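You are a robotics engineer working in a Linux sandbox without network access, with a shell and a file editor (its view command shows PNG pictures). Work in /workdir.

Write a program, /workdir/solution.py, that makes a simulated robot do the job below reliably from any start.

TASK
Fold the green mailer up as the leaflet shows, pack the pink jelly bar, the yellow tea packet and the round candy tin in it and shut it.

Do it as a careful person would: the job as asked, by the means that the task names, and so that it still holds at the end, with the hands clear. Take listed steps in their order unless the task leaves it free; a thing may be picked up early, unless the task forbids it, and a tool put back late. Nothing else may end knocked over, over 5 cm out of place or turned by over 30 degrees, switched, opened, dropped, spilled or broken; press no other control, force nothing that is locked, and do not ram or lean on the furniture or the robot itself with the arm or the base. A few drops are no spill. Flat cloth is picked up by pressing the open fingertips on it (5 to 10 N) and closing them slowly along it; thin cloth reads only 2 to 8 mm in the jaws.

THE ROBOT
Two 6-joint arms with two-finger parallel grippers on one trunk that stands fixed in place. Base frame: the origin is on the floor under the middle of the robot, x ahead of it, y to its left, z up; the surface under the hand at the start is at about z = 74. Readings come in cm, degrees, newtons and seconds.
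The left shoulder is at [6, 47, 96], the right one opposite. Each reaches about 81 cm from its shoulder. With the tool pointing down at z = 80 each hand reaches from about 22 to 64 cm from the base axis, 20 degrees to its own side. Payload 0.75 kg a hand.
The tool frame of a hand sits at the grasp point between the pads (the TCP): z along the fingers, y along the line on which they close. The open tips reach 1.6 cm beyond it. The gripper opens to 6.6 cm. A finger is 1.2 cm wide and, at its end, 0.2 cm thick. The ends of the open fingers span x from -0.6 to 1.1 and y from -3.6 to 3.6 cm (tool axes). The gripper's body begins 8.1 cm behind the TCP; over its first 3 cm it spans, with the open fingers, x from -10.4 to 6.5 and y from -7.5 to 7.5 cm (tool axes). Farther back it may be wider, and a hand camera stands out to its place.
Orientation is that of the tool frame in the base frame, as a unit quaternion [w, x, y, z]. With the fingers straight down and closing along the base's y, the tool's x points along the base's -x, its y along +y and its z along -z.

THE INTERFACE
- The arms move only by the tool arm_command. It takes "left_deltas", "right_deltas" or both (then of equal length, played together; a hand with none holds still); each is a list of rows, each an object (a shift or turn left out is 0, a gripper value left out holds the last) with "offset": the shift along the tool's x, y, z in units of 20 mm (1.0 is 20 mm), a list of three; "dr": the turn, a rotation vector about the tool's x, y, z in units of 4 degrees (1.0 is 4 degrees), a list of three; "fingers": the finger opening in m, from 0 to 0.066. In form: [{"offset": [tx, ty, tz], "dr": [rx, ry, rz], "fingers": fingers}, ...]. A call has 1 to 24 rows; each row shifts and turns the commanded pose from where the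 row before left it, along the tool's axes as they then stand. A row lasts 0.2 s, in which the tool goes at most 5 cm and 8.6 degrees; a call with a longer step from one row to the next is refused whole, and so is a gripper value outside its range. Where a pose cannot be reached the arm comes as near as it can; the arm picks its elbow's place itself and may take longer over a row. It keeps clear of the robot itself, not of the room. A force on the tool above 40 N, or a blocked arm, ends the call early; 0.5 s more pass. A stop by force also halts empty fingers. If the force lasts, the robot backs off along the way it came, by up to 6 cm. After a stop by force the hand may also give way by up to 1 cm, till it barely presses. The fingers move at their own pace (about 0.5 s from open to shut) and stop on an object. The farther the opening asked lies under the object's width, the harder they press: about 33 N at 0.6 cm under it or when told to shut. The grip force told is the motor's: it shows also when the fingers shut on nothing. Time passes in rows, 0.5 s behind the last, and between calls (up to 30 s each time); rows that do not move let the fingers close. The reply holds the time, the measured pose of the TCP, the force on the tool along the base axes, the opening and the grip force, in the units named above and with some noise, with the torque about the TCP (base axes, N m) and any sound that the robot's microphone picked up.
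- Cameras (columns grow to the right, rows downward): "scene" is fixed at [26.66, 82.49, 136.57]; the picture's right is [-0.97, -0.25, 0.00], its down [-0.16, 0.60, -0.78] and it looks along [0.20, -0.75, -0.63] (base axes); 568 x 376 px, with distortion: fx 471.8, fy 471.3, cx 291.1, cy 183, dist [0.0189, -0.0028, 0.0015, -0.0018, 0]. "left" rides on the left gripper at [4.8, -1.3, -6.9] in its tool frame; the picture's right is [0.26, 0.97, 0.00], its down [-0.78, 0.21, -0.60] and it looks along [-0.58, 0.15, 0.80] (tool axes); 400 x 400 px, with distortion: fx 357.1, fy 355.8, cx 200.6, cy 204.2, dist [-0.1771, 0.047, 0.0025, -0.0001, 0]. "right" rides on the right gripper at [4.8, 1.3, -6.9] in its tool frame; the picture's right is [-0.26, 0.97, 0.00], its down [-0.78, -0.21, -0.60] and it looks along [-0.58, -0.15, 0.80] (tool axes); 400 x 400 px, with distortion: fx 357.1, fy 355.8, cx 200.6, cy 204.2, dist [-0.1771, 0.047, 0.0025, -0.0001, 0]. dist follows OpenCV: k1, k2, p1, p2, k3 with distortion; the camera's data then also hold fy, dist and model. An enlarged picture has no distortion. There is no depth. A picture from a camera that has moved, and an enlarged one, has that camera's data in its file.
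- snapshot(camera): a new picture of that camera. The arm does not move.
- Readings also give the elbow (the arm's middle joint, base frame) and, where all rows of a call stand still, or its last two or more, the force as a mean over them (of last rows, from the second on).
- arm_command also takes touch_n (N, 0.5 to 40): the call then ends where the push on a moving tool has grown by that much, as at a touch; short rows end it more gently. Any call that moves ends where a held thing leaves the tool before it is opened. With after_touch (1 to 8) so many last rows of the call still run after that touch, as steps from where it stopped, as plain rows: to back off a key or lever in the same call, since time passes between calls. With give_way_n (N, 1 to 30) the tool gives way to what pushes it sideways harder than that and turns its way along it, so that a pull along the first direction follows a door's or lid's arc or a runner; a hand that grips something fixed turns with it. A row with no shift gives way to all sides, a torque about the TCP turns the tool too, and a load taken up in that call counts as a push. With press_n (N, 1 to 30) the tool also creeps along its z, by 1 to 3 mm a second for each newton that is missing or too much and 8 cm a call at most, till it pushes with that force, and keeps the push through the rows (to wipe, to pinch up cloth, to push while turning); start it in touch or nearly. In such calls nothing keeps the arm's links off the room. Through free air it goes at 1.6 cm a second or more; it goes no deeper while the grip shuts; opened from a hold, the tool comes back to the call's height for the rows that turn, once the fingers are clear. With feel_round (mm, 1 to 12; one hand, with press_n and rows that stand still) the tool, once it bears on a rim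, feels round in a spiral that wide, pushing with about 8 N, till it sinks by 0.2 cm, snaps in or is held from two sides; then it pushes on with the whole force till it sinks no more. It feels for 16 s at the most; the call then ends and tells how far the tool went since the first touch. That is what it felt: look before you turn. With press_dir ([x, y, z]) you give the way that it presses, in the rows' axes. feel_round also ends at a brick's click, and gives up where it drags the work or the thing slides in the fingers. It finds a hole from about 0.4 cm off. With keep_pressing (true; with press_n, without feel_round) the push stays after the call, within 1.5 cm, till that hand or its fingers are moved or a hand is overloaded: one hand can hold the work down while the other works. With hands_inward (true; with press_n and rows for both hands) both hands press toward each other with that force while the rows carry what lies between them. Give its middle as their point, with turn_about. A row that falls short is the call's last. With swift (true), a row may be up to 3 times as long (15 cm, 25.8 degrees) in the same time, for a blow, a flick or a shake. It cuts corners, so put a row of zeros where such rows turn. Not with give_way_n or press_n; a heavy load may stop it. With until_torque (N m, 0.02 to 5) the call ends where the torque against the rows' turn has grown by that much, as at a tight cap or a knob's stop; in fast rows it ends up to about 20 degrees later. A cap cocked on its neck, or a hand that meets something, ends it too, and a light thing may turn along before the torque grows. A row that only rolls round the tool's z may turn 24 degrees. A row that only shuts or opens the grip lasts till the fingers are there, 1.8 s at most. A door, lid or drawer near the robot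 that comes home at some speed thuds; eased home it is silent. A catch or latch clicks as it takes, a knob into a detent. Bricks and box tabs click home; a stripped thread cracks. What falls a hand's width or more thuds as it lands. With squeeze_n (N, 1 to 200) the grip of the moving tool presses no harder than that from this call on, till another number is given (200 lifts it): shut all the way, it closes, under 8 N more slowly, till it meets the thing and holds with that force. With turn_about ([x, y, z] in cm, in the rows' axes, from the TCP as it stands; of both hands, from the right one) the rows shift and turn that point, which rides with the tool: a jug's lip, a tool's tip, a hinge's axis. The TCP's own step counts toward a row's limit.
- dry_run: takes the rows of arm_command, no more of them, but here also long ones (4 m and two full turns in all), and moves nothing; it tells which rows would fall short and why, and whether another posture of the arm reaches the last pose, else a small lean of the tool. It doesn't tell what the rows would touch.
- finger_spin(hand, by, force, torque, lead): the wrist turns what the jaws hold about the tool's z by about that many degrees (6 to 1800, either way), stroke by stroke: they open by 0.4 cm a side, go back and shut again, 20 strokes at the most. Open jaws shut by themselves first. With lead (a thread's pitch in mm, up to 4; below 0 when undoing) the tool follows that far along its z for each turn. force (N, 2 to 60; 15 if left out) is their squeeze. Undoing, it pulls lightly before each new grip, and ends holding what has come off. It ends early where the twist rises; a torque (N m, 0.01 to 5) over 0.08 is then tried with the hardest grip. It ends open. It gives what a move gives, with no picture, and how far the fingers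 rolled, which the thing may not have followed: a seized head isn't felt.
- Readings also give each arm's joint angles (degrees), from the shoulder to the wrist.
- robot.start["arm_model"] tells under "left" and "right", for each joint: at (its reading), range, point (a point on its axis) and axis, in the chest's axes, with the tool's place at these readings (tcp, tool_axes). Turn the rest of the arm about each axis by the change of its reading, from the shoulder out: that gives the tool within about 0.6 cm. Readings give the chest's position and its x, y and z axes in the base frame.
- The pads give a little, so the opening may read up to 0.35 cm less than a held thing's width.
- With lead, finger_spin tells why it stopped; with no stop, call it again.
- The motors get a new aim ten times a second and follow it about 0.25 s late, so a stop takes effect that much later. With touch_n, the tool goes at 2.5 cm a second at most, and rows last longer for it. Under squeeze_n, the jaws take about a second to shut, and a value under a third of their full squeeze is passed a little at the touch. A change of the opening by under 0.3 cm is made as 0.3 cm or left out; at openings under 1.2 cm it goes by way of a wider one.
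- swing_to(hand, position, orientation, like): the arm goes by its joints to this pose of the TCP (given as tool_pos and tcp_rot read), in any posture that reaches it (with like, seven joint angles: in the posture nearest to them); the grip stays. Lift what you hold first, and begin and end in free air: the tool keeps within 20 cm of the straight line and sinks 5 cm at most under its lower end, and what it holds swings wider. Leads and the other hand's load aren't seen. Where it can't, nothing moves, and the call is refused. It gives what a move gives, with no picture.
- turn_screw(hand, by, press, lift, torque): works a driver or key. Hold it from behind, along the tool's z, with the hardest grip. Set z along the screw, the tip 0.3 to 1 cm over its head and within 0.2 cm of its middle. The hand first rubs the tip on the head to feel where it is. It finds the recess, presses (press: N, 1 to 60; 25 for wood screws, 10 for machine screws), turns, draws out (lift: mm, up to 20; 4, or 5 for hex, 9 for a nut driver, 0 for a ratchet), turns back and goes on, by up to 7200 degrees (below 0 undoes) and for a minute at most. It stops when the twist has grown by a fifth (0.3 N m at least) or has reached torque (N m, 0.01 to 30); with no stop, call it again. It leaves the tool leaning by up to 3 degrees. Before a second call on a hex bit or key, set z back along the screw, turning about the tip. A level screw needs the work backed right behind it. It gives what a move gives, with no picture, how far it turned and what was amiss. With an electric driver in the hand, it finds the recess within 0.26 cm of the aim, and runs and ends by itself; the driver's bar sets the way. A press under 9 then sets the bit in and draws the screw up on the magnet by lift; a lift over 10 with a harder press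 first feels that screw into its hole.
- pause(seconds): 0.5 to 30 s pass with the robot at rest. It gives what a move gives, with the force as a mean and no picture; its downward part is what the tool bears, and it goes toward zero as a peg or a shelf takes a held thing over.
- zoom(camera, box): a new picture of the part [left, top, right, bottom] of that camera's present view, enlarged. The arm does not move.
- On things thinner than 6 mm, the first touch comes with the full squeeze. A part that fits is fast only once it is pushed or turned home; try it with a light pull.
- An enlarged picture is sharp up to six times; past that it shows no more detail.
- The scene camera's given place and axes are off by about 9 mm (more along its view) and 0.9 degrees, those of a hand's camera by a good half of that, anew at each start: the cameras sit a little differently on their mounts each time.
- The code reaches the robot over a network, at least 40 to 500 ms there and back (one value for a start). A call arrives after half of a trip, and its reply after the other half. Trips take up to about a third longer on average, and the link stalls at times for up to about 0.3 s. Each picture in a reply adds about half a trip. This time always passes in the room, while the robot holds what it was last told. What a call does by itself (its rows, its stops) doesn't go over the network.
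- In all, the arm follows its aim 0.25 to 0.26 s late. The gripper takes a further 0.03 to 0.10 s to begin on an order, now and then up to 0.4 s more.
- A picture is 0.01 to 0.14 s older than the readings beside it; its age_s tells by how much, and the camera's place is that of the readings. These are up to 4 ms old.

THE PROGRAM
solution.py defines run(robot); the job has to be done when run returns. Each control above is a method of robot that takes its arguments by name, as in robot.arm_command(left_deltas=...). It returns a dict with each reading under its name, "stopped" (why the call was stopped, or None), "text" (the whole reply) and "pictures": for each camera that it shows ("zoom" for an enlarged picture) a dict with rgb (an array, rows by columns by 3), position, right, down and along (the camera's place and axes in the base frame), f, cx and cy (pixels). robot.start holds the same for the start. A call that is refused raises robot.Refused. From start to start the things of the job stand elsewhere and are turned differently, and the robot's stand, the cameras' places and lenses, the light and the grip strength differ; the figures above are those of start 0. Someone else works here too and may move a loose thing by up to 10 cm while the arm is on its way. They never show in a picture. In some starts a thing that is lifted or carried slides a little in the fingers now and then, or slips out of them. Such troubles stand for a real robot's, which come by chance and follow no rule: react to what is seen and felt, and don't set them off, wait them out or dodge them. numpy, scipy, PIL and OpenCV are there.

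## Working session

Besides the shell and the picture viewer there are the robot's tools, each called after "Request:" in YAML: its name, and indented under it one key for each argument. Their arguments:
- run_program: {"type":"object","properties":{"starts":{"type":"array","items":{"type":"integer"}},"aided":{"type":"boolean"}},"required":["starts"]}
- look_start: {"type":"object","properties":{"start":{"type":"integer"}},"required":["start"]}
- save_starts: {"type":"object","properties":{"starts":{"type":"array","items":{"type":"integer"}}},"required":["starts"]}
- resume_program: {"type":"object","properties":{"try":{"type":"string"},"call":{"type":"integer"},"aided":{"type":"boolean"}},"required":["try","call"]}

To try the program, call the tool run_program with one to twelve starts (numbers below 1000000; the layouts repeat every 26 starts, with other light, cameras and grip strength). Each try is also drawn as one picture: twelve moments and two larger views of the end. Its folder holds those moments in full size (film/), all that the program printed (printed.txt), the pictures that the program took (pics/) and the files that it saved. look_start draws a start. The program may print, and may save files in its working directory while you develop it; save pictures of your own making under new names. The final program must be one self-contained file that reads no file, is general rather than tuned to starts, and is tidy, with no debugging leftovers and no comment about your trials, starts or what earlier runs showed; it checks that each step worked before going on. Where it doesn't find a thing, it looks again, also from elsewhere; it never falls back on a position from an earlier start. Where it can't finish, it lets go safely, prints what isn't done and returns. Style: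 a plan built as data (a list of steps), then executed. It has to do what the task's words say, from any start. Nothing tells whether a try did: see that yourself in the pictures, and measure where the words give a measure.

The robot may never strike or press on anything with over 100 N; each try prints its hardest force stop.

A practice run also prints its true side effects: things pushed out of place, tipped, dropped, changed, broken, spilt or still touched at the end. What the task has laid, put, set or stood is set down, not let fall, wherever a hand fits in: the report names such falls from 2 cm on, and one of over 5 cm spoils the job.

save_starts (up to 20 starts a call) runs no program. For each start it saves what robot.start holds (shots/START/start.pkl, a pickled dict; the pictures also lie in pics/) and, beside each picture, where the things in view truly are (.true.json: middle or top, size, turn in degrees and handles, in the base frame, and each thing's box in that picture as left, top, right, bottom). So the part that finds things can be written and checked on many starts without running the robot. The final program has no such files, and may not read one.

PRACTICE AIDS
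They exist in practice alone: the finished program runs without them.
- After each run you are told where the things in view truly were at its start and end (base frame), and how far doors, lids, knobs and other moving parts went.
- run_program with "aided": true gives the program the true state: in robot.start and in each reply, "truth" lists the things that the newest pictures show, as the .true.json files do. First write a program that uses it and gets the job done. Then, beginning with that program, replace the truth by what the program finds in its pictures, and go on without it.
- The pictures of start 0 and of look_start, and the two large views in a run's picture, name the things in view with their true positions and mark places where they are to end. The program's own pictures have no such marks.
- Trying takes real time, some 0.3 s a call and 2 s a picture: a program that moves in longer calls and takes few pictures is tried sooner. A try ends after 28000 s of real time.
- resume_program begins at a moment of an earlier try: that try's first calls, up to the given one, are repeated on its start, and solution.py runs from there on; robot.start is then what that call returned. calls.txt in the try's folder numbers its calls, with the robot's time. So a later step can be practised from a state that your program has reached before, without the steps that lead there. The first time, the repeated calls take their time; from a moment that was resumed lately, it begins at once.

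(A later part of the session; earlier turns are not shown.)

```bash
cd /workdir; ls -R runs | head -60; cat runs/003_start0/calls.txt; cat > mont.py <<'E'
import sys
from PIL import Image, ImageDraw
def mont(files,out,cols=3,scale=1.0,labels=True):
    ims=[Image.open(f).convert('RGB') for f in files]
    w=int(max(i.width for i in ims)*scale);h=int(max(i.height for i in ims)*scale)
    rows=(len(ims)+cols-1)//cols
    W=Image.new('RGB',(w*cols,h*rows))
    for k,(i,f) in enumerate(zip(ims,files)):
        i=i.resize((int(i.width*scale),int(i.height*scale)),Image.LANCZOS)
        if labels: ImageDraw.Draw(i).text((3,3),f.split('/')[-1],fill=(255,0,0))
        W.paste(i,(w*(k%cols),h*(k//cols)))
    W.save(out)
if __name__=='__main__':
    mont(sys.argv[4:],sys.argv[1],int(sys.argv[2]),float(sys.argv[3]))
E
python3 mont.py v/a.png 3 1 runs/003_start0/pics/*zoom*.png
```

```text
runs:
003_start0

runs/003_start0:
calls.txt
film
film.png
pics
printed.txt
solution.py

runs/003_start0/film:
00_0s.png
01_0s.png
02_0s.png
03_0s.png
04_0s.png
05_0s.png
06_4s.png
07_4s.png
08_4s.png
09_4s.png
10_4s.png
11_4s.png

runs/003_start0/pics:
000_left.json
000_left.png
000_right.json
000_right.png
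000_scene.json
000_scene.png
001_zoom.json
001_zoom.png
002_zoom.json
002_zoom.png
003_zoom.json
003_zoom.png
004_zoom.json
004_zoom.png
005_zoom.json
005_zoom.png
006_zoom.json
006_zoom.png
007_zoom.json
007_zoom.png
008_zoom.json
008_zoom.png
1 0.2 s zoom
2 0.7 s zoom
3 1.2 s zoom
4 1.7 s zoom
5 2.2 s zoom
6 2.8 s zoom
7 3.5 s zoom
8 4.0 s zoom
```

View /workdir/v/a.png

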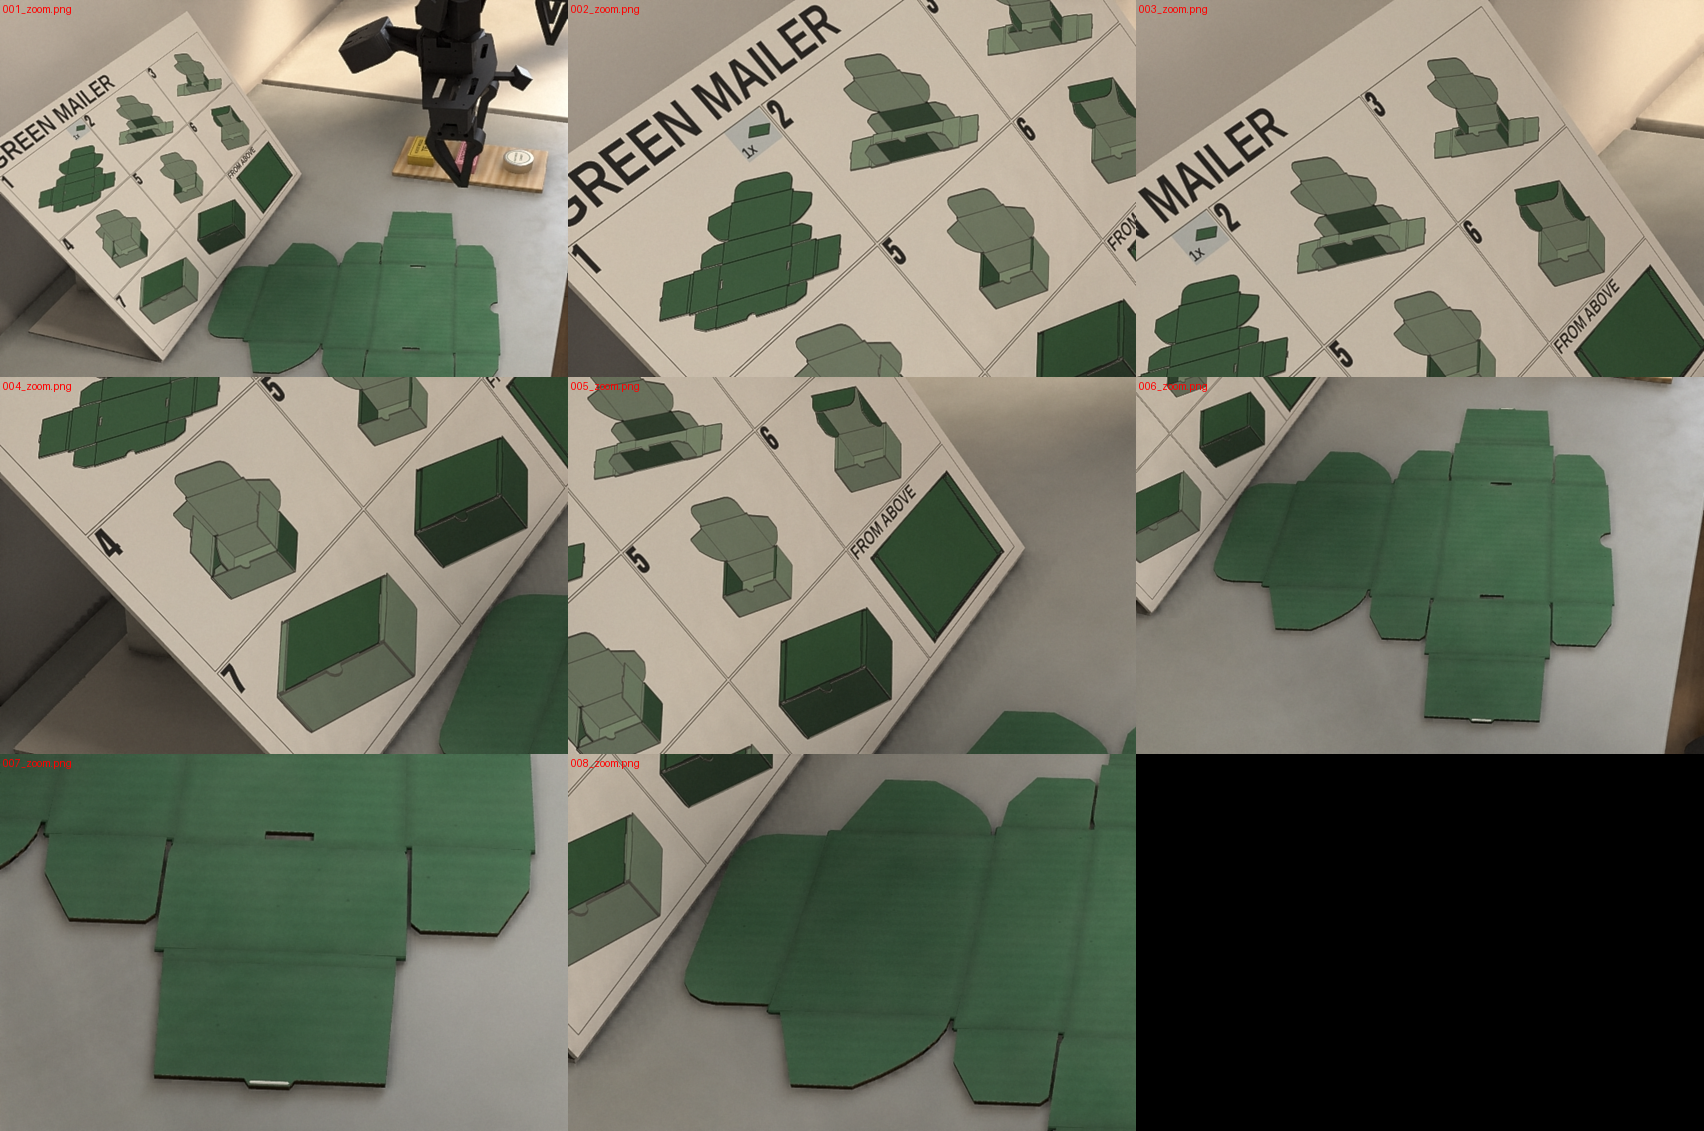

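```bash
cd /workdir; python3 - <<'E'
import json, numpy as np
from collections import defaultdict
acc=defaultdict(lambda: defaultdict(list))
for s in range(26):
    th={}
    for c in ['scene','left','right']:
        for t in json.load(open(f'/workdir/shots/{s}/pics/000_{c}.true.json'))['things']: th[t['name']]=t
    m=th['green mailer']
    # precise yaw from pivots
    l=th.get('green mailer left inner wall'); r=th.get('green mailer right wall top')
    a=np.radians(m['yaw']+90)
    if l and r:
        d=np.array(l['pivot'])-np.array(r['pivot']); a=np.arctan2(d[1],d[0])-np.pi/2
    R=np.array([[np.cos(a),-np.sin(a),0],[np.sin(a),np.cos(a),0],[0,0,1]])
    o=np.array(m['centre']); o[2]=74
    for n,t in th.items():
        if 'mailer' not in n: continue
        for k in ['centre','pivot','top']:
            if k in t: acc[n][k].append(R.T@(np.array(t[k])-o))
        if 'handles' in t: acc[n]['handle'].append(R.T@(np.array(t['handles'][0])-o))
        if 'axis' in t: acc[n]['axis'].append(R.T@np.array(t['axis']))
        if 'shut_open' in t: acc[n]['so'].append(t['shut_open'])
for n in sorted(acc):
    print(n,len(acc[n].get('centre',[])),{k:np.round(np.mean(v,0),2).tolist() for k,v in acc[n].items()})
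E
head -c 1500 runs/003_start0/printed.txt
```

```text
green mailer 26 {'centre': [0.0, 0.0, 0.1]}
green mailer back wall 25 {'centre': [8.06, -0.02, 0.1], 'pivot': [5.16, -0.0, 0.1], 'axis': [-0.0, -1.0, 0.0], 'so': [90.0, 0.0]}
green mailer front wall 25 {'centre': [-8.02, 0.02, 0.1], 'pivot': [-5.14, 0.01, 0.1], 'axis': [0.0, 1.0, 0.0], 'so': [90.0, 0.0]}
green mailer inside 0 {'top': [0.4, -0.0, 0.3]}
green mailer left back ear 21 {'centre': [7.92, 10.24, 0.1], 'pivot': [8.14, 7.98, 0.1], 'handle': [7.55, 11.93, 0.1], 'axis': [1.0, -0.0, 0.0], 'so': [90.0, 0.0]}
green mailer left front ear 19 {'centre': [-7.89, 10.25, 0.1], 'pivot': [-8.12, 8.0, 0.1], 'handle': [-7.5, 11.95, 0.1], 'axis': [1.0, -0.0, 0.0], 'so': [90.0, 0.0]}
green mailer left inner wall 5 {'centre': [0.02, 17.63, 0.1], 'pivot': [0.02, 14.79, 0.1], 'handle': [0.01, 19.73, 0.1], 'axis': [1.0, -0.0, 0.0], 'so': [90.0, 0.0]}
green mailer left lid wing 3 {'centre': [15.96, 9.34, 0.1], 'pivot': [15.76, 7.2, 0.1], 'handle': [16.99, 11.31, 0.1], 'axis': [1.0, 0.0, 0.0], 'so': [90.0, 0.0]}
green mailer left outer wall 25 {'centre': [0.01, 11.25, 0.1], 'pivot': [0.01, 8.34, 0.1], 'axis': [1.0, -0.0, 0.0], 'so': [90.0, 0.0]}
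green mailer left wall top 15 {'centre': [0.02, 14.48, 0.1], 'pivot': [0.01, 14.13, 0.1], 'axis': [1.0, 0.0, 0.0], 'so': [90.0, 0.0]}
green mailer lid 10 {'centre': [15.94, -0.03, 0.1], 'pivot': [10.95, -0.02, 0.1], 'axis': [-0.0, -1.0, 0.0], 'so': [90.0, 0.0]}
green mailer right back ear 22 {'centre': [7.88, -10.26, 0.1], 'pivot': [8.12, -8.0, 0.1], 'handle': [7.5, -11.95, 0.1], 'axis': [-1.0, 0.0, 0.0], 'so': [90.0, 0.0]}
green mailer right front ear 19 {'centre': [-7.92, -10.23, 0.1], 'pivot': [-8.13, -7.96, 0.1], 'handle': [-7.55, -11.91, 0.1], 'axis': [-1.0, 0.0, 0.0], 'so': [90.0, 0.0]}
green mailer right inner wall 21 {'centre': [-0.03, -17.62, 0.1], 'pivot': [-0.01, -14.79, 0.1], 'handle': [-0.03, -19.71, 0.1], 'axis': [-1.0, 0.0, 0.0], 'so': [90.0, 0.0]}
green mailer right lid wing 7 {'centre': [15.94, -9.33, 0.1], 'pivot': [15.75, -7.25, 0.1], 'handle': [16.95, -11.36, 0.1], 'axis': [-1.0, 0.0, 0.0], 'so': [90.0, 0.0]}
green mailer right outer wall 25 {'centre': [-0.02, -11.26, 0.1], 'pivot': [-0.02, -8.33, 0.1], 'axis': [-1.0, 0.0, 0.0], 'so': [90.0, 0.0]}
green mailer right wall top 22 {'centre': [-0.03, -14.48, 0.1], 'pivot': [-0.02, -14.12, 0.1], 'axis': [-1.0, 0.0, 0.0], 'so': [90.0, 0.0]}
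[{'name': 'green mailer', 'centre': [44.8, 21.1, 74.1], 'size': [16.6, 10.3, 0.3], 'yaw': -78.0, 'tilt': 0, 'foot_top_z': [74.0, 74.3]}, {'name': 'pink jelly bar', 'centre': [45.3, -14.3, 75.8], 'size': [8.0, 3.4, 1.8], 'yaw': -87.0, 'tilt': 0, 'foot_top_z': [74.9, 76.7]}, {'name': 'green mailer inside', 'top': [45.2, 21.1, 74.3], 'size': [12.2, 7.6], 'yaw': -78.0}, {'name': 'yellow tea packet', 'centre': [52.9, -13.9, 75.8], 'size': [6.6, 4.4, 1.8], 'yaw': -87.0, 'tilt': 0, 'foot_top_z': [74.9, 76.7]}, {'name': 'round candy tin', 'centre': [36.9, -14.7, 75.8], 'size': [5.0, 5.0, 1.8], 'yaw': -87.0, 'tilt': 0, 'foot_top_z': [74.9, 76.7]}, {'name': 'green mailer front wall', 'centre': [37.0, 19.3, 74.1], 'moves': 'turns', 'axis': [-0.22, 0.98, 0.0], 'pivot': [39.8, 19.9, 74.1], 'now': -0.0, 'shut_open': [90.0, 0.0]}, {'name': 'green mailer left front ear', 'centre': [34.9, 29.3, 74.1], 'handles': [[34.9, 31.1, 74.1]], 'moves': 'turns', 'axis': [0.98, 0.22, 0.0], 'pivot': [35.1, 27.1, 74.1], 'now': -0.0, 'shut_open': [90.0, 0.0]}, {'name': 'green mailer left outer wall', 'centre': [42.4, 32.0, 74.1], 'moves': 'turns', 'axis': [0.98, 0.22, 0.0], 'pivot': [43.0, 29.2, 74.1], 'now': -0.0, 'shut_open': [90.0, 0.0]}, {'name': 'green mailer left wall top', 'centre': [41.7, 35.2, 74.1], 'moves': 'turns', 'axis': [0.98, 0.22, 0.0], 'pivot': [41.7, 34.8, 74.1], 'now': -0.0, 'shut_open': [90.0, 0.0]}, {'name': 'preserves board', 'centre': [44.7, -14.3, 74.4], 'size': [12.0, 25.0, 0.9], '
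```

View /workdir/runs/003_start0/film.png

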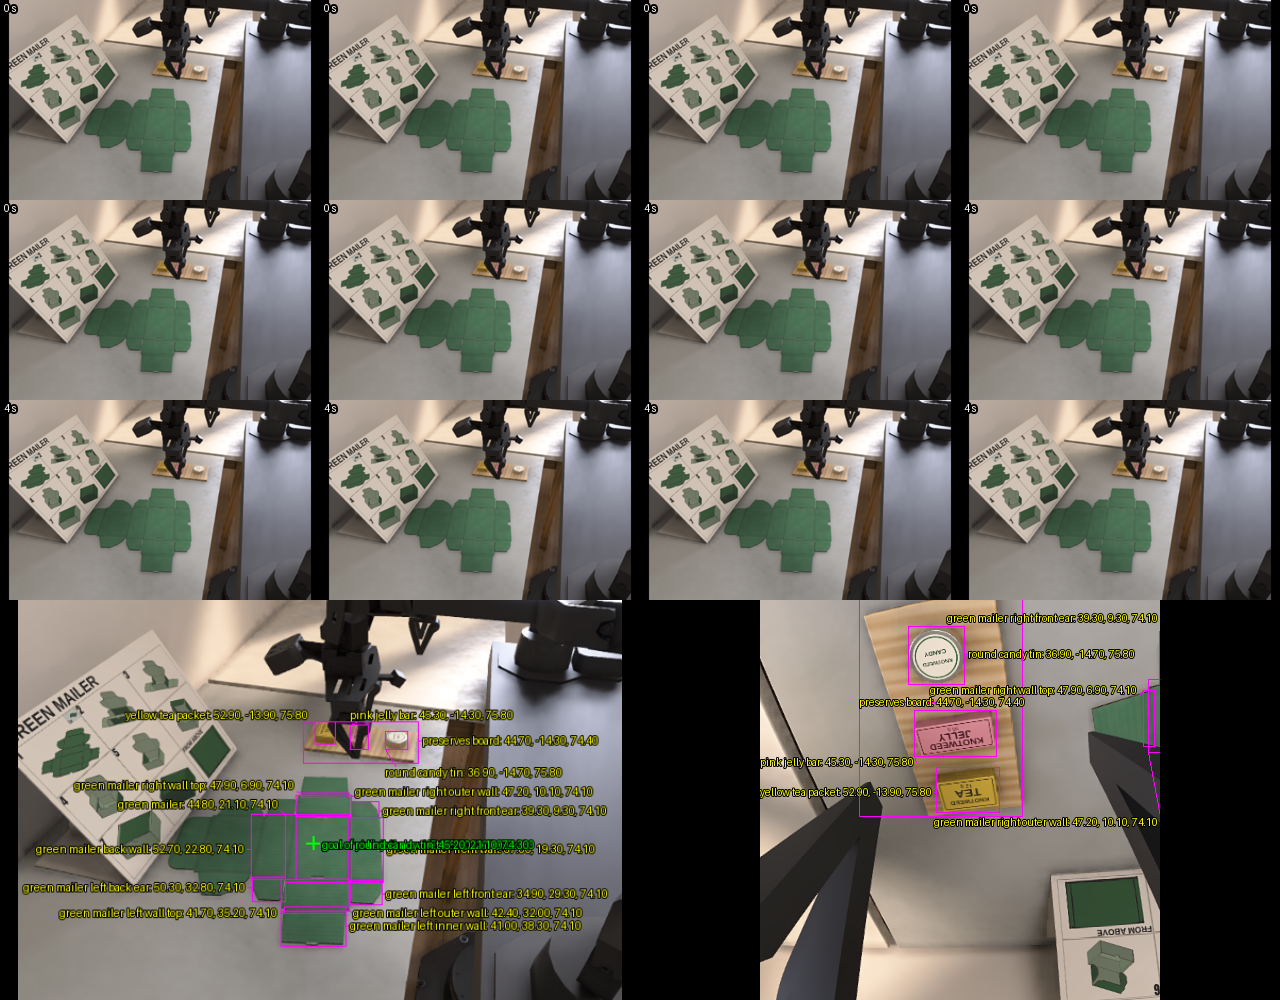

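```bash
cd /workdir; python3 -c "
import numpy, scipy, cv2, PIL; print(numpy.__version__, scipy.__version__, cv2.__version__, PIL.__version__)
try:
    import matplotlib; print('mpl')
except Exception as e: print(e)
"
cat > solution.py <<'E'
import numpy as np, time
from scipy.spatial.transform import Rotation as Rot
def pose(r,h):
    q=r[h+'_tcp_rot']; return np.array(r[h+'_tool_pos']), Rot.from_quat([q[1],q[2],q[3],q[0]])
def run(robot):
    r=robot.start
    def show(r,tag):
        p,R=pose(r,'left'); print(tag,r['time'],p,np.round((R*Rot.from_quat([0,1,0,0]).inv()).as_rotvec(degrees=True),2),r['left_force'],r['left_gripper_width'],r['stopped'],list(r['pictures']) if 'pictures' in r else None)
    show(r,'start')
    t=time.time()
    r=robot.arm_command(left_deltas=[{'offset':[0,0,1]}]*5); show(r,'down10'); print(r['text']); print(time.time()-t)
    r=robot.pause(seconds=1); show(r,'pause')
    for i in range(3):
        r=robot.arm_command(left_deltas=[{'offset':[0,0,0]}]*2); show(r,'zero')
    for i in range(8):
        r=robot.arm_command(left_deltas=[{'offset':[-.1,0,0]}]); show(r,'x+2mm')
    for i in range(8):
        r=robot.arm_command(left_deltas=[{'offset':[.1,0,0]}]); show(r,'x-2mm')
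    for i in range(6):
        r=robot.arm_command(left_deltas=[{'offset':[0,.1,0]}]); show(r,'y+2mm')
    for i in range(6):
        r=robot.arm_command(left_deltas=[{'offset':[0,-.1,0]}]); show(r,'y-2mm')
    for i in range(6):
        r=robot.arm_command(left_deltas=[{'offset':[0,0,.1]}]); show(r,'z-2mm')
    for i in range(6):
        r=robot.arm_command(left_deltas=[{'offset':[0,0,-.1]}]); show(r,'z+2mm')
    print(time.time()-t)
    print(robot.dry_run(left_deltas=[{'offset':[0,0,1]},{'offset':[-20,0,0]}])['text'])
    r=robot.arm_command(left_deltas=[{'offset':[0,0,.5]}]*20,touch_n=4); show(r,'touch'); print(r['text'])
    r=robot.pause(seconds=1); show(r,'pause')
    print(r.get('truth'))
E
```

```text
2.3.5 1.16.1 4.12.0 12.3.0
No module named 'matplotlib'
```

Request:
run_program:
  starts: [0]
  aided: true

```text
start 0: the program ran to its end; ended at 53 s after 48 calls; force stops 0; side effects: none; picture: runs/004_start0/film.png
truly, at the start (base frame, cm): green mailer middle [44.8, 21.1, 74.1], turned -78.0 degrees; pink jelly bar middle [45.3, -14.3, 75.8], turned -87.0 degrees; green mailer inside top [45.2, 21.1, 74.3], turned -78.0 degrees; yellow tea packet middle [52.9, -13.9, 75.8], turned -87.0 degrees; round candy tin middle [36.9, -14.7, 75.8], turned -87.0 degrees; green mailer front wall middle [37.0, 19.3, 74.1], turned to -0.0 degrees (shut 90.0, open 0.0); green mailer left front ear middle [34.9, 29.3, 74.1], turned to -0.0 degrees (shut 90.0, open 0.0); green mailer left outer wall middle [42.4, 32.0, 74.1], turned to -0.0 degrees (shut 90.0, open 0.0); green mailer left wall top middle [41.7, 35.2, 74.1], turned to -0.0 degrees (shut 90.0, open 0.0); preserves board middle [44.7, -14.3, 74.4], turned -87.0 degrees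; green mailer left inner wall middle [41.0, 38.3, 74.1], turned to -0.0 degrees (shut 90.0, open 0.0); green mailer back wall middle [52.7, 22.8, 74.1], turned to -0.0 degrees (shut 90.0, open 0.0); green mailer left back ear middle [50.3, 32.8, 74.1], turned to 0.0 degrees (shut 90.0, open 0.0); green mailer right front ear middle [39.3, 9.3, 74.1], turned to -0.0 degrees (shut 90.0, open 0.0); green mailer right outer wall middle [47.2, 10.1, 74.1], turned to -0.0 degrees (shut 90.0, open 0.0); green mailer right wall top middle [47.9, 6.9, 74.1], turned to -0.0 degrees (shut 90.0, open 0.0)
truly, at the end (base frame, cm): green mailer middle [44.8, 21.1, 74.1], turned -78.0 degrees; pink jelly bar middle [45.3, -14.3, 75.8], turned -87.0 degrees; green mailer inside top [45.2, 21.1, 74.3], turned -78.0 degrees; yellow tea packet middle [52.9, -13.9, 75.8], turned -87.0 degrees; round candy tin middle [36.9, -14.7, 75.8], turned -87.0 degrees; green mailer front wall middle [37.0, 19.3, 74.1], turned to -0.0 degrees (shut 90.0, open 0.0); green mailer left front ear middle [34.9, 29.3, 74.1], turned to -0.0 degrees (shut 90.0, open 0.0); green mailer left outer wall middle [42.4, 32.0, 74.1], turned to -0.0 degrees (shut 90.0, open 0.0); green mailer left wall top middle [41.7, 35.2, 74.1], turned to -0.0 degrees (shut 90.0, open 0.0); green mailer left inner wall middle [41.0, 38.3, 74.1], turned to -0.0 degrees (shut 90.0, open 0.0); green mailer back wall middle [52.7, 22.8, 74.1], turned to -0.0 degrees (shut 90.0, open 0.0); green mailer left back ear middle [50.3, 32.8, 74.1], turned to 0.0 degrees (shut 90.0, open 0.0); green mailer right front ear middle [39.3, 9.3, 74.1], turned to -0.0 degrees (shut 90.0, open 0.0); green mailer right outer wall middle [47.2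, 10.1, 74.1], turned to -0.0 degrees (shut 90.0, open 0.0); green mailer right wall top middle [47.9, 6.9, 74.1], turned to -0.0 degrees (shut 90.0, open 0.0); green mailer right back ear middle [54.7, 12.8, 74.1], turned to 0.0 degrees (shut 90.0, open 0.0)
truly, parts that move: green mailer front wall turns from 90 (shut) to 0 (open) degrees: -0 at the start, -0 to -0 on the way, -0 at the end; green mailer left front ear turns from 90 (shut) to 0 (open) degrees: -0 at the start, -0 to -0 on the way, -0 at the end; green mailer left outer wall turns from 90 (shut) to 0 (open) degrees: -0 at the start, -0 to -0 on the way, -0 at the end; green mailer left wall top turns from 90 (shut) to 0 (open) degrees: -0 at the start, -0 to -0 on the way, -0 at the end; green mailer left inner wall turns from 90 (shut) to 0 (open) degrees: -0 at the start, -0 to -0 on the way, -0 at the end; green mailer back wall turns from 90 (shut) to 0 (open) degrees: -0 at the start, -0 to -0 on the way, -0 at the end; green mailer left back ear turns from 90 (shut) to 0 (open) degrees: 0 at the start, 0 to 0 on the way, 0 at the end; green mailer right front ear turns from 90 (shut) to 0 (open) degrees: -0 at the start, -0 to -0 on the way, -0 at the end
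size': [12.2, 7.6], 'yaw': -78.0}, {'name': 'yellow tea packet', 'centre': [52.9, -13.9, 75.8], 'size': [6.6, 4.4, 1.8], 'yaw': -87.0, 'tilt': 0, 'foot_top_z': [74.9, 76.7]}, {'name': 'round candy tin', 'centre': [36.9, -14.7, 75.8], 'size': [5.0, 5.0, 1.8], 'yaw': -87.0, 'tilt': 0, 'foot_top_z': [74.9, 76.7]}, {'name': 'green mailer front wall', 'centre': [37.0, 19.3, 74.1], 'moves': 'turns', 'axis': [-0.22, 0.98, 0.0], 'pivot': [39.8, 19.9, 74.1], 'now': -0.0, 'shut_open': [90.0, 0.0]}, {'name': 'green mailer left front ear', 'centre': [34.9, 29.3, 74.1], 'handles': [[34.9, 31.1, 74.1]], 'moves': 'turns', 'axis': [0.98, 0.22, 0.0], 'pivot': [35.1, 27.1, 74.1], 'now': -0.0, 'shut_open': [90.0, 0.0]}, {'name': 'green mailer left outer wall', 'centre': [42.4, 32.0, 74.1], 'moves': 'turns', 'axis': [0.98, 0.22, 0.0], 'pivot': [43.0, 29.2, 74.1], 'now': -0.0, 'shut_open': [90.0, 0.0]}, {'name': 'green mailer left wall top', 'centre': [41.7, 35.2, 74.1], 'moves': 'turns', 'axis': [0.98, 0.22, 0.0], 'pivot': [41.7, 34.8, 74.1], 'now': -0.0, 'shut_open': [90.0, 0.0]}, {'name': 'green mailer left inner wall', 'centre': [41.0, 38.3, 74.1], 'handles': [[40.5, 40.3, 74.1]], 'moves': 'turns', 'axis': [0.98, 0.22, 0.0], 'pivot': [41.6, 35.5, 74.1], 'now': -0.0, 'shut_open': [90.0, 0.0]}, {'name': 'green mailer back wall', 'centre': [52.7, 22.8, 74.1], 'moves': 'turns', 'axis': [0.22, -0.98, 0.0], 'pivot': [49.8, 22.2, 74.1], 'now': -0.0, 'shut_open': [90.0, 0.0]}, {'name': 'green mailer left back ear', 'centre': [50.3, 32.8, 74.1], 'handles': [[49.6, 34.3, 74.1]], 'moves': 'turns', 'axis': [0.98, 0.22, 0.0], 'pivot': [51.0, 30.6, 74.1], 'now': 0.0, 'shut_open': [90.0, 0.0]}, {'name': 'green mailer right front ear', 'centre': [39.3, 9.3, 74.1], 'handles': [[40.0, 7.8, 74.1]], 'moves':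 'turns', 'axis': [-0.98, -0.22, 0.0], 'pivot': [38.6, 11.5, 74.1], 'now': -0.0, 'shut_open': [90.0, 0.0]}, {'name': 'green mailer right outer wall', 'centre': [47.2, 10.1, 74.1], 'moves': 'turns', 'axis': [-0.98, -0.22, 0.0], 'pivot': [46.6, 12.9, 74.1], 'now': -0.0, 'shut_open': [90.0, 0.0]}, {'name': 'green mailer right wall top', 'centre': [47.9, 6.9, 74.1], 'moves': 'turns', 'axis': [-0.98, -0.22, 0.0], 'pivot': [47.8, 7.3, 74.1], 'now': -0.0, 'shut_open': [90.0, 0.0]}, {'name': 'green mailer right back ear', 'centre': [54.7, 12.8, 74.1], 'handles': [[54.7, 11.0, 74.1]], 'moves': 'turns', 'axis': [-0.98, -0.22, 0.0], 'pivot': [54.4, 15.0, 74.1], 'now': 0.0, 'shut_open': [90.0, 0.0]}]
```

```bash
cd /workdir; cut -c1-400 runs/004_start0/printed.txt; ls runs/004_start0/pics | wc -l
```

```text
start 0.0 [ 38.57  24.34 100.09] [ 0.34  0.57 -0.11] [-0.3, -0.9, -1.2] 6.61 None ['scene', 'right', 'left']
down10 1.7 [38.64 24.33 90.81] [-0.11  0.    0.  ] [3.4, -0.5, 5.6] 6.61 None []
time: 1.7
left_tool_pos: [38.64, 24.33, 90.81]
left_tcp_rot: [0.0, 0.0, 1.0, -0.001]
left_force: [3.4, -0.5, 5.6]
left_wrist_torque: [0.17, 0.36, -0.02]
left_gripper_width: 6.61
left_gripper_force: 0.0
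left_joint angles: [34.7, 13.3, 0.0, 102.4, 0.1, 64.2, 34.6]
left_elbow: [16.39, 39.79, 123.8]
right_tool_pos: [33.7, -10.62, 101.52]
right_tcp_rot: [-0.006, -0.001, 1.0, -0.005]
right_force: [3.5, 4.3, 1.7]
right_wrist_torque: [-0.2, 0.04, -0.05]
right_gripper_width: 6.61
right_gripper_force: 0.0
right_joint angles: [52.6, 20.4, 0.0, 70.7, 0.3, 89.8, 52.5]
right_elbow: [15.7, -34.31, 122.11]
left joints allow a turn about the tool's z of: [210.0, -140.0]
chest position: [0.01, -0.01, 96.0]
chest axes: [[1.0, 0.0, 0.0], [0.0, 1.0, 0.0], [0.0, 0.0, 1.0]]
0.9549825191497803
pause 3.5 [38.62 24.32 90.71] [-0.11  0.    0.  ] [1.9, -1.1, 5.9] 6.61 None []
zero 4.8 [38.6  24.33 90.68] [-0.11  0.    0.  ] [1.7, 0.2, 4.8] 6.61 None []
zero 6.0 [38.6  24.35 90.64] [-0.11  0.11  0.  ] [0.9, -0.2, 5.2] 6.61 None []
zero 7.3 [38.58 24.36 90.61] [0.   0.11 0.  ] [1.1, 0.2, 4.5] 6.61 None []
x+2mm 8.3 [38.56 24.36 90.46] [0.11 0.34 0.  ] [-7.9, 5.1, 1.3] 6.61 None []
x+2mm 9.4 [38.68 24.35 90.36] [ 0.11  0.34 -0.11] [-11.9, 7.3, -1.8] 6.61 None []
x+2mm 10.5 [38.88 24.42 90.35] [ 0.11  0.34 -0.11] [-12.3, 7.6, -2.0] 6.61 None []
x+2mm 11.6 [39.08 24.39 90.36] [ 0.11  0.34 -0.11] [-12.8, 7.0, -0.7] 6.61 None []
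x+2mm 12.6 [39.34 24.34 90.38] [ 0.11  0.34 -0.11] [-12.7, 6.9, -2.5] 6.61 None []
x+2mm 13.7 [39.5  24.39 90.36] [ 0.11  0.34 -0.11] [-13.6, 7.2, -2.4] 6.61 None []
x+2mm 14.7 [39.71 24.36 90.32] [0.11 0.34 0.  ] [-12.7, 7.3, -2.4] 6.61 None []
x+2mm 15.8 [39.87 24.33 90.3 ] [0.11 0.23 0.  ] [-12.8, 7.4, -2.4] 6.61 None []
x-2mm 16.8 [39.89 24.32 90.31] [0.11 0.23 0.  ] [-4.9, 3.9, -0.3] 6.61 None []
x-2mm 17.9 [39.89 24.33 90.3 ] [0.11 0.23 0.  ] [4.8, -2.7, 2.7] 6.61 None []
x-2mm 18.9 [39.68 24.35 90.17] [ 0.34  0.46 -0.11] [8.0, -3.3, 3.3] 6.61 None []
x-2mm 20.0 [39.42 24.41 89.95] [ 0.46  0.92 -0.11] [9.5, -6.2, 1.2] 6.61 None []
x-2mm 21.0 [39.26 24.42 89.83] [ 0.57  1.03 -0.11] [11.0, -6.5, 0.7] 6.61 None []
x-2mm 22.1 [38.98 24.49 89.58] [ 0.8   1.26 -0.11] [13.0, -7.7, 0.9] 6.61 None []
x-2mm 23.1 [38.81 24.43 89.44] [ 0.92  1.38 -0.11] [12.5, -8.8, -0.5] 6.61 None []
x-2mm 24.1 [38.57 24.5  89.46] [ 0.92  1.49 -0.11] [13.2, -7.2, -1.0] 6.61 None []
y+2mm 25.2 [38.5  24.54 89.48] [ 0.92  1.49 -0.11] [13.1, -9.4, -1.1] 6.61 None []
y+2mm 26.3 [38.44 24.69 89.4 ] [ 0.92  1.49 -0.11] [12.1, -9.8, -1.3] 6.61 None []
y+2mm 27.3 [38.4  24.82 89.43] [ 0.92  1.49 -0.11] [12.7, -11.0, -1.4] 6.61 None []
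y+2mm 28.4 [38.49 25.02 89.44] [ 0.92  1.38 -0.11] [12.6, -10.4, -0.6] 6.61 None []
y+2mm 29.4 [38.44 25.3  89.44] [0.92 1.38 0.  ] [13.5, -10.5, -0.4] 6.61 None []
y+2mm 30.4 [38.47 25.44 89.52] [0.92 1.38 0.  ] [12.6, -10.1, -0.8] 6.61 None []
y-2mm 31.5 [38.48 25.45 89.52] [0.8  1.38 0.  ] [7.7, -5.1, -2.6] 6.61 None []
y-2mm 32.5 [38.46 25.41 89.53] [ 0.8   1.26 -0.11] [1.4, -0.4, -4.0] 6.61 None []
y-2mm 33.6 [38.37 25.29 89.56] [ 0.8   1.26 -0.11] [-3.1, 3.0, -5.4] 6.61 None []
y-2mm 34.6 [38.3  25.05 89.61] [ 0.69  1.15 -0.11] [-4.6, 4.3, -3.8] 6.61 None []
y-2mm 35.6 [38.42 24.84 89.81] [ 0.46  0.92 -0.11] [-7.0, 5.9, -4.6] 6.61 None []
y-2mm 36.7 [38.41 24.68 89.86] [ 0.46  0.8  -0.11] [-6.9, 6.1, -4.1] 6.61 None []
z-2mm 37.7 [38.39 24.59 89.9 ] [ 0.46  0.69 -0.11] [-5.8, 6.0, -2.8] 6.61 None []
z-2mm 38.8 [38.48 24.55 89.89] [ 0.23  0.57 -0.23] [-1.8, 1.0, 2.5] 6.61 None []
z-2mm 39.8 [38.56 24.47 89.9 ] [ 0.11  0.23 -0.23] [2.5, -0.5, 4.6] 6.61 None []
z-2mm 40.9 [38.6  24.44 89.88] [ 0.    0.11 -0.23] [1.4, -0.2, 4.6] 6.61 None []
z-2mm 41.9 [38.65 24.4  89.79] [-0.11 -0.11 -0.23] [3.4, -1.8, 6.7] 6.61 None []
z-2mm 43.0 [38.65 24.38 89.57] [-0.11 -0.11 -0.23] [2.6, -1.5, 5.5] 6.61 None []
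z+2mm 44.0 [38.63 24.39 89.54] [-0.11 -0.11 -0.23] [0.0, -0.9, 2.0] 6.61 None []
z+2mm 45.1 [38.6  24.44 89.54] [ 0.    0.11 -0.23] [-3.4, 2.8, -0.3] 6.61 None []
z+2mm 46.1 [38.48 24.49 89.53] [ 0.23  0.46 -0.23] [-5.4, 4.5, -2.0] 6.61 None []
z+2mm 47.2 [38.41 24.53 89.54] [ 0.34  0.57 -0.23] [-3.9, 4.1, -3.6] 6.61 None []
z+2mm 48.2 [38.34 24.58 89.58] [ 0.46  0.92 -0.23] [-6.8, 5.1, -4.8] 6.61 None []
z+2mm 49.2 [38.32 24.58 89.65] [ 0.57  0.92 -0.23] [-5.6, 4.8, -7.3] 6.61 None []
32.95352339744568
left hand would fall short: row 2 (row 2: the arm is stretched; short by 18.0 cm and 0.0 degrees; no clear posture reaches the last pose from here)
touch 51.2 [38.47 24.48 89.59] [ 0.34  0.46 -0.23] [-3.3, 2.8, -1.8] 6.61 stopped in row 2 (left hand): the force on the tool changed by as much as was asked; the commanded pose now lies on the row's line, as far along as the tool got []
time: 51.2
left_tool_pos: [38.47, 24.48, 89.59]
left_tcp_rot: [-0.004, 0.002, 1.0, 0.003]
left_force: [-3.3, 2.8, -1.8]
left_wrist_torque: [-0.23, -0.31, -0.03]
left_gripper_width: 6.61
left_gripper_force: 0.1
left_joint angles: [34.7, 14.3, 0.0, 103.5, 0.1, 62.8, 34.4]
left_elbow: [16.8, 39.51, 123.62]
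right_tool_pos: [33.75, -10.62, 101.55]
right_tcp_rot: [-0.005, 0.0, 1.0, -0.004]
right_force: [-0.3, 0.8, 0.3]
right_wrist_torque: [0.03, -0.03, -0.01]
right_gripper_width: 6.61
right_gripper_force: 0.1
right_joint angles: [52.5, 20.3, 0.0, 70.6, 0.3, 89.7, 52.5]
right_elbow: [15.7, -34.31, 122.11]
left joints allow a turn about the tool's z of: [210.0, -140.0]
chest position: [0.01, -0.01, 96.0]
chest axes: [[1.0, 0.0, 0.0], [0.0, 1.0, 0.0], [0.0, 0.0, 1.0]]
stopped in row 2 (left hand): the force on the tool changed by as much as was asked; the commanded pose now lies on the row's line, as far along as the tool got
pause 53.0 [38.47 24.47 89.61] [ 0.34  0.46 -0.23] [-2.8, 1.4, -1.6] 6.61 None []
[{'name': 'green mailer', 'centre': [44.8, 21.1, 74.1], 'size': [16.6, 10.3, 0.3], 'yaw': -78.0, 'tilt': 0, 'foot_top_z': [74.0, 74.3]}, {'name': 'pink jelly bar', 'centre': [45.3, -14.3, 75.8], 'size': [8.0, 3.4, 1.8], 'yaw': -87.0, 'tilt': 0, 'foot_top_z': [74.9, 76.7]}, {'name': 'green mailer inside', 'top': [45.2, 21.1, 74.3], 'size': [12.2, 7.6], 'yaw': -78.0}, {'name': 'yellow tea packet', '
6
```

```bash
cd /workdir; ls; mkdir -p src
cat > src/ident.py <<'E'
import numpy as np, time, pickle
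from scipy.spatial.transform import Rotation as Rot
DOWN=Rot.from_quat([0,1,0,0])
def run(robot):
    log=[]
    rng=np.random.default_rng(0)
    cmd={}
    def rec(tag,r):
        log.append((tag,{k:v for k,v in r.items() if k not in('pictures','text')},{h:(cmd[h][0].copy(),cmd[h][1].as_quat()) for h in cmd}))
    rec('start',robot.start)
    for h,p in (('left',[36,20,92]),('right',[36,-20,92])):
        r=robot.swing_to(hand=h,position=p,orientation=[0,0,1,0]); cmd[h]=(np.array(p,float),DOWN); rec('swing',r)
    def rows(h,p,R,n):
        p0,R0=cmd[h]; out=[]; w=(R0.inv()*R).as_rotvec()
        for i in range(n):
            Ri=R0*Rot.from_rotvec(w*i/n)
            out.append({'offset':(Ri.inv().apply((p-p0)/n)/2).tolist(),'dr':(np.degrees(w)/n/4).tolist()})
        cmd[h]=(p.copy(),R); return out
    def go(tl,tr,n,tag='go'):
        r=robot.arm_command(left_deltas=rows('left',*tl,n),right_deltas=rows('right',*tr,n)); rec(tag,r)
        if r['stopped']: print(r['stopped'])
        return r
    def pics(box):
        robot.zoom(camera='scene',box=box)
    def around(p):
        c=robot.start['pictures']['scene']; d=np.array(p)-c['position']
        u=c['cx']+c['f']*d@c['right']/(d@c['along']); v=c['cy']+c['f']*d@c['down']/(d@c['along'])
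        return [int(u-60),int(v-55),int(u+60),int(v+35)]
    for k in range(10):
        base={}
        for h,s in (('left',1),('right',-1)):
            base[h]=(np.array([rng.uniform(28,42),s*rng.uniform(12,30),rng.uniform(86,95)]),Rot.from_rotvec([-s*rng.uniform(0,25),rng.uniform(-20,20),0],degrees=True)*Rot.from_rotvec([0,0,-s*rng.uniform(-10,70)],degrees=True)*DOWN)
        go(base['left'],base['right'],14,'far')
        for j in range(4):
            sc=[0.3,0.6,1.2,2.0][j]
            t={h:(base[h][0]+rng.normal(size=3)*sc,Rot.from_rotvec(rng.normal(size=3)*sc*2,degrees=True)*base[h][1]) for h in base}
            go(t['left'],t['right'],4,'near')
    # gripper views: tool horizontal-ish facing the scene camera
    c=robot.start['pictures']['scene']
    park=(np.array([30,-25,100.]),DOWN)
    p=np.array([38,25,86.])
    view=p-c['position']; view/=np.linalg.norm(view)
    z=np.array([0,0,-1.]); z=z-view*(z@view); z/=np.linalg.norm(z)
    for nm,width in (('y',0.066),('x',0.066),('x',0.0),('y',0.0)):
        if nm=='y': y=-view; x=np.cross(y,z)
        else: x=-view; y=np.cross(z,x)
        R=Rot.from_matrix(np.array([x,y,z]).T)
        go((p,R),park,16,'view')
        r=robot.arm_command(left_deltas=[{'fingers':width}]*3); rec('fingers',r)
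        pics(around(p-z*3)); 
        robot.snapshot(camera='left')
    pickle.dump(log,open('log.pkl','wb'))
E
cp src/ident.py solution.py
```

```text
mont.py
pics
runs
shots
solution.py
start0
v
```

Request:
run_program:
  starts: [0]

```text
start 0: the program ran to its end; ended at 134 s after 68 calls; force stops 0; side effects: none; picture: runs/005_start0/film.png
truly, at the start (base frame, cm): green mailer middle [44.8, 21.1, 74.1], turned -78.0 degrees; pink jelly bar middle [45.3, -14.3, 75.8], turned -87.0 degrees; green mailer inside top [45.2, 21.1, 74.3], turned -78.0 degrees; yellow tea packet middle [52.9, -13.9, 75.8], turned -87.0 degrees; round candy tin middle [36.9, -14.7, 75.8], turned -87.0 degrees; green mailer front wall middle [37.0, 19.3, 74.1], turned to -0.0 degrees (shut 90.0, open 0.0); green mailer left front ear middle [34.9, 29.3, 74.1], turned to -0.0 degrees (shut 90.0, open 0.0); green mailer left outer wall middle [42.4, 32.0, 74.1], turned to -0.0 degrees (shut 90.0, open 0.0); green mailer left wall top middle [41.7, 35.2, 74.1], turned to -0.0 degrees (shut 90.0, open 0.0); preserves board middle [44.7, -14.3, 74.4], turned -87.0 degrees; green mailer left inner wall middle [41.0, 38.3, 74.1], turned to -0.0 degrees (shut 90.0, open 0.0); green mailer back wall middle [52.7, 22.8, 74.1], turned to -0.0 degrees (shut 90.0, open 0.0); green mailer left back ear middle [50.3, 32.8, 74.1], turned to 0.0 degrees (shut 90.0, open 0.0); green mailer right front ear middle [39.3, 9.3, 74.1], turned to -0.0 degrees (shut 90.0, open 0.0); green mailer right outer wall middle [47.2, 10.1, 74.1], turned to -0.0 degrees (shut 90.0, open 0.0); green mailer right wall top middle [47.9, 6.9, 74.1], turned to -0.0 degrees (shut 90.0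, open 0.0)
truly, at the end (base frame, cm): green mailer middle [44.8, 21.1, 74.1], turned -78.0 degrees; pink jelly bar middle [45.3, -14.3, 75.8], turned -87.0 degrees; green mailer inside top [45.2, 21.1, 74.3], turned -78.0 degrees; yellow tea packet middle [52.9, -13.9, 75.8], turned -87.0 degrees; round candy tin middle [36.9, -14.7, 75.8], turned -87.0 degrees; green mailer left front ear middle [34.9, 29.3, 74.1], turned to -0.0 degrees (shut 90.0, open 0.0); green mailer front wall middle [37.0, 19.3, 74.1], turned to -0.0 degrees (shut 90.0, open 0.0); green mailer left outer wall middle [42.4, 32.0, 74.1], turned to -0.0 degrees (shut 90.0, open 0.0); green mailer left wall top middle [41.7, 35.2, 74.1], turned to -0.0 degrees (shut 90.0, open 0.0); green mailer left inner wall middle [41.0, 38.3, 74.1], turned to -0.0 degrees (shut 90.0, open 0.0); green mailer left back ear middle [50.3, 32.8, 74.1], turned to 0.0 degrees (shut 90.0, open 0.0); green mailer back wall middle [52.7, 22.8, 74.1], turned to -0.0 degrees (shut 90.0, open 0.0); green mailer right front ear middle [39.3, 9.3, 74.1], turned to -0.0 degrees (shut 90.0, open 0.0); green mailer right outer wall middle [47.2, 10.1, 74.1], turned to -0.0 degrees (shut 90.0, open 0.0); green mailer right wall top middle [47.9, 6.9, 74.1], turned to -0.0 degrees (shut 90.0, open 0.0); green mailer right back ear middle [54.7, 12.8, 74.1], turned to 0.0 degrees (shut 90.0, open 0.0)
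truly, parts that move: green mailer front wall turns from 90 (shut) to 0 (open) degrees: -0 at the start, -0 to -0 on the way, -0 at the end; green mailer left front ear turns from 90 (shut) to 0 (open) degrees: -0 at the start, -0 to -0 on the way, -0 at the end; green mailer left outer wall turns from 90 (shut) to 0 (open) degrees: -0 at the start, -0 to -0 on the way, -0 at the end; green mailer left wall top turns from 90 (shut) to 0 (open) degrees: -0 at the start, -0 to -0 on the way, -0 at the end; green mailer left inner wall turns from 90 (shut) to 0 (open) degrees: -0 at the start, -0 to -0 on the way, -0 at the end; green mailer back wall turns from 90 (shut) to 0 (open) degrees: -0 at the start, -0 to -0 on the way, -0 at the end; green mailer left back ear turns from 90 (shut) to 0 (open) degrees: 0 at the start, 0 to 0 on the way, 0 at the end; green mailer right front ear turns from 90 (shut) to 0 (open) degrees: -0 at the start, -0 to -0 on the way, -0 at the end
```

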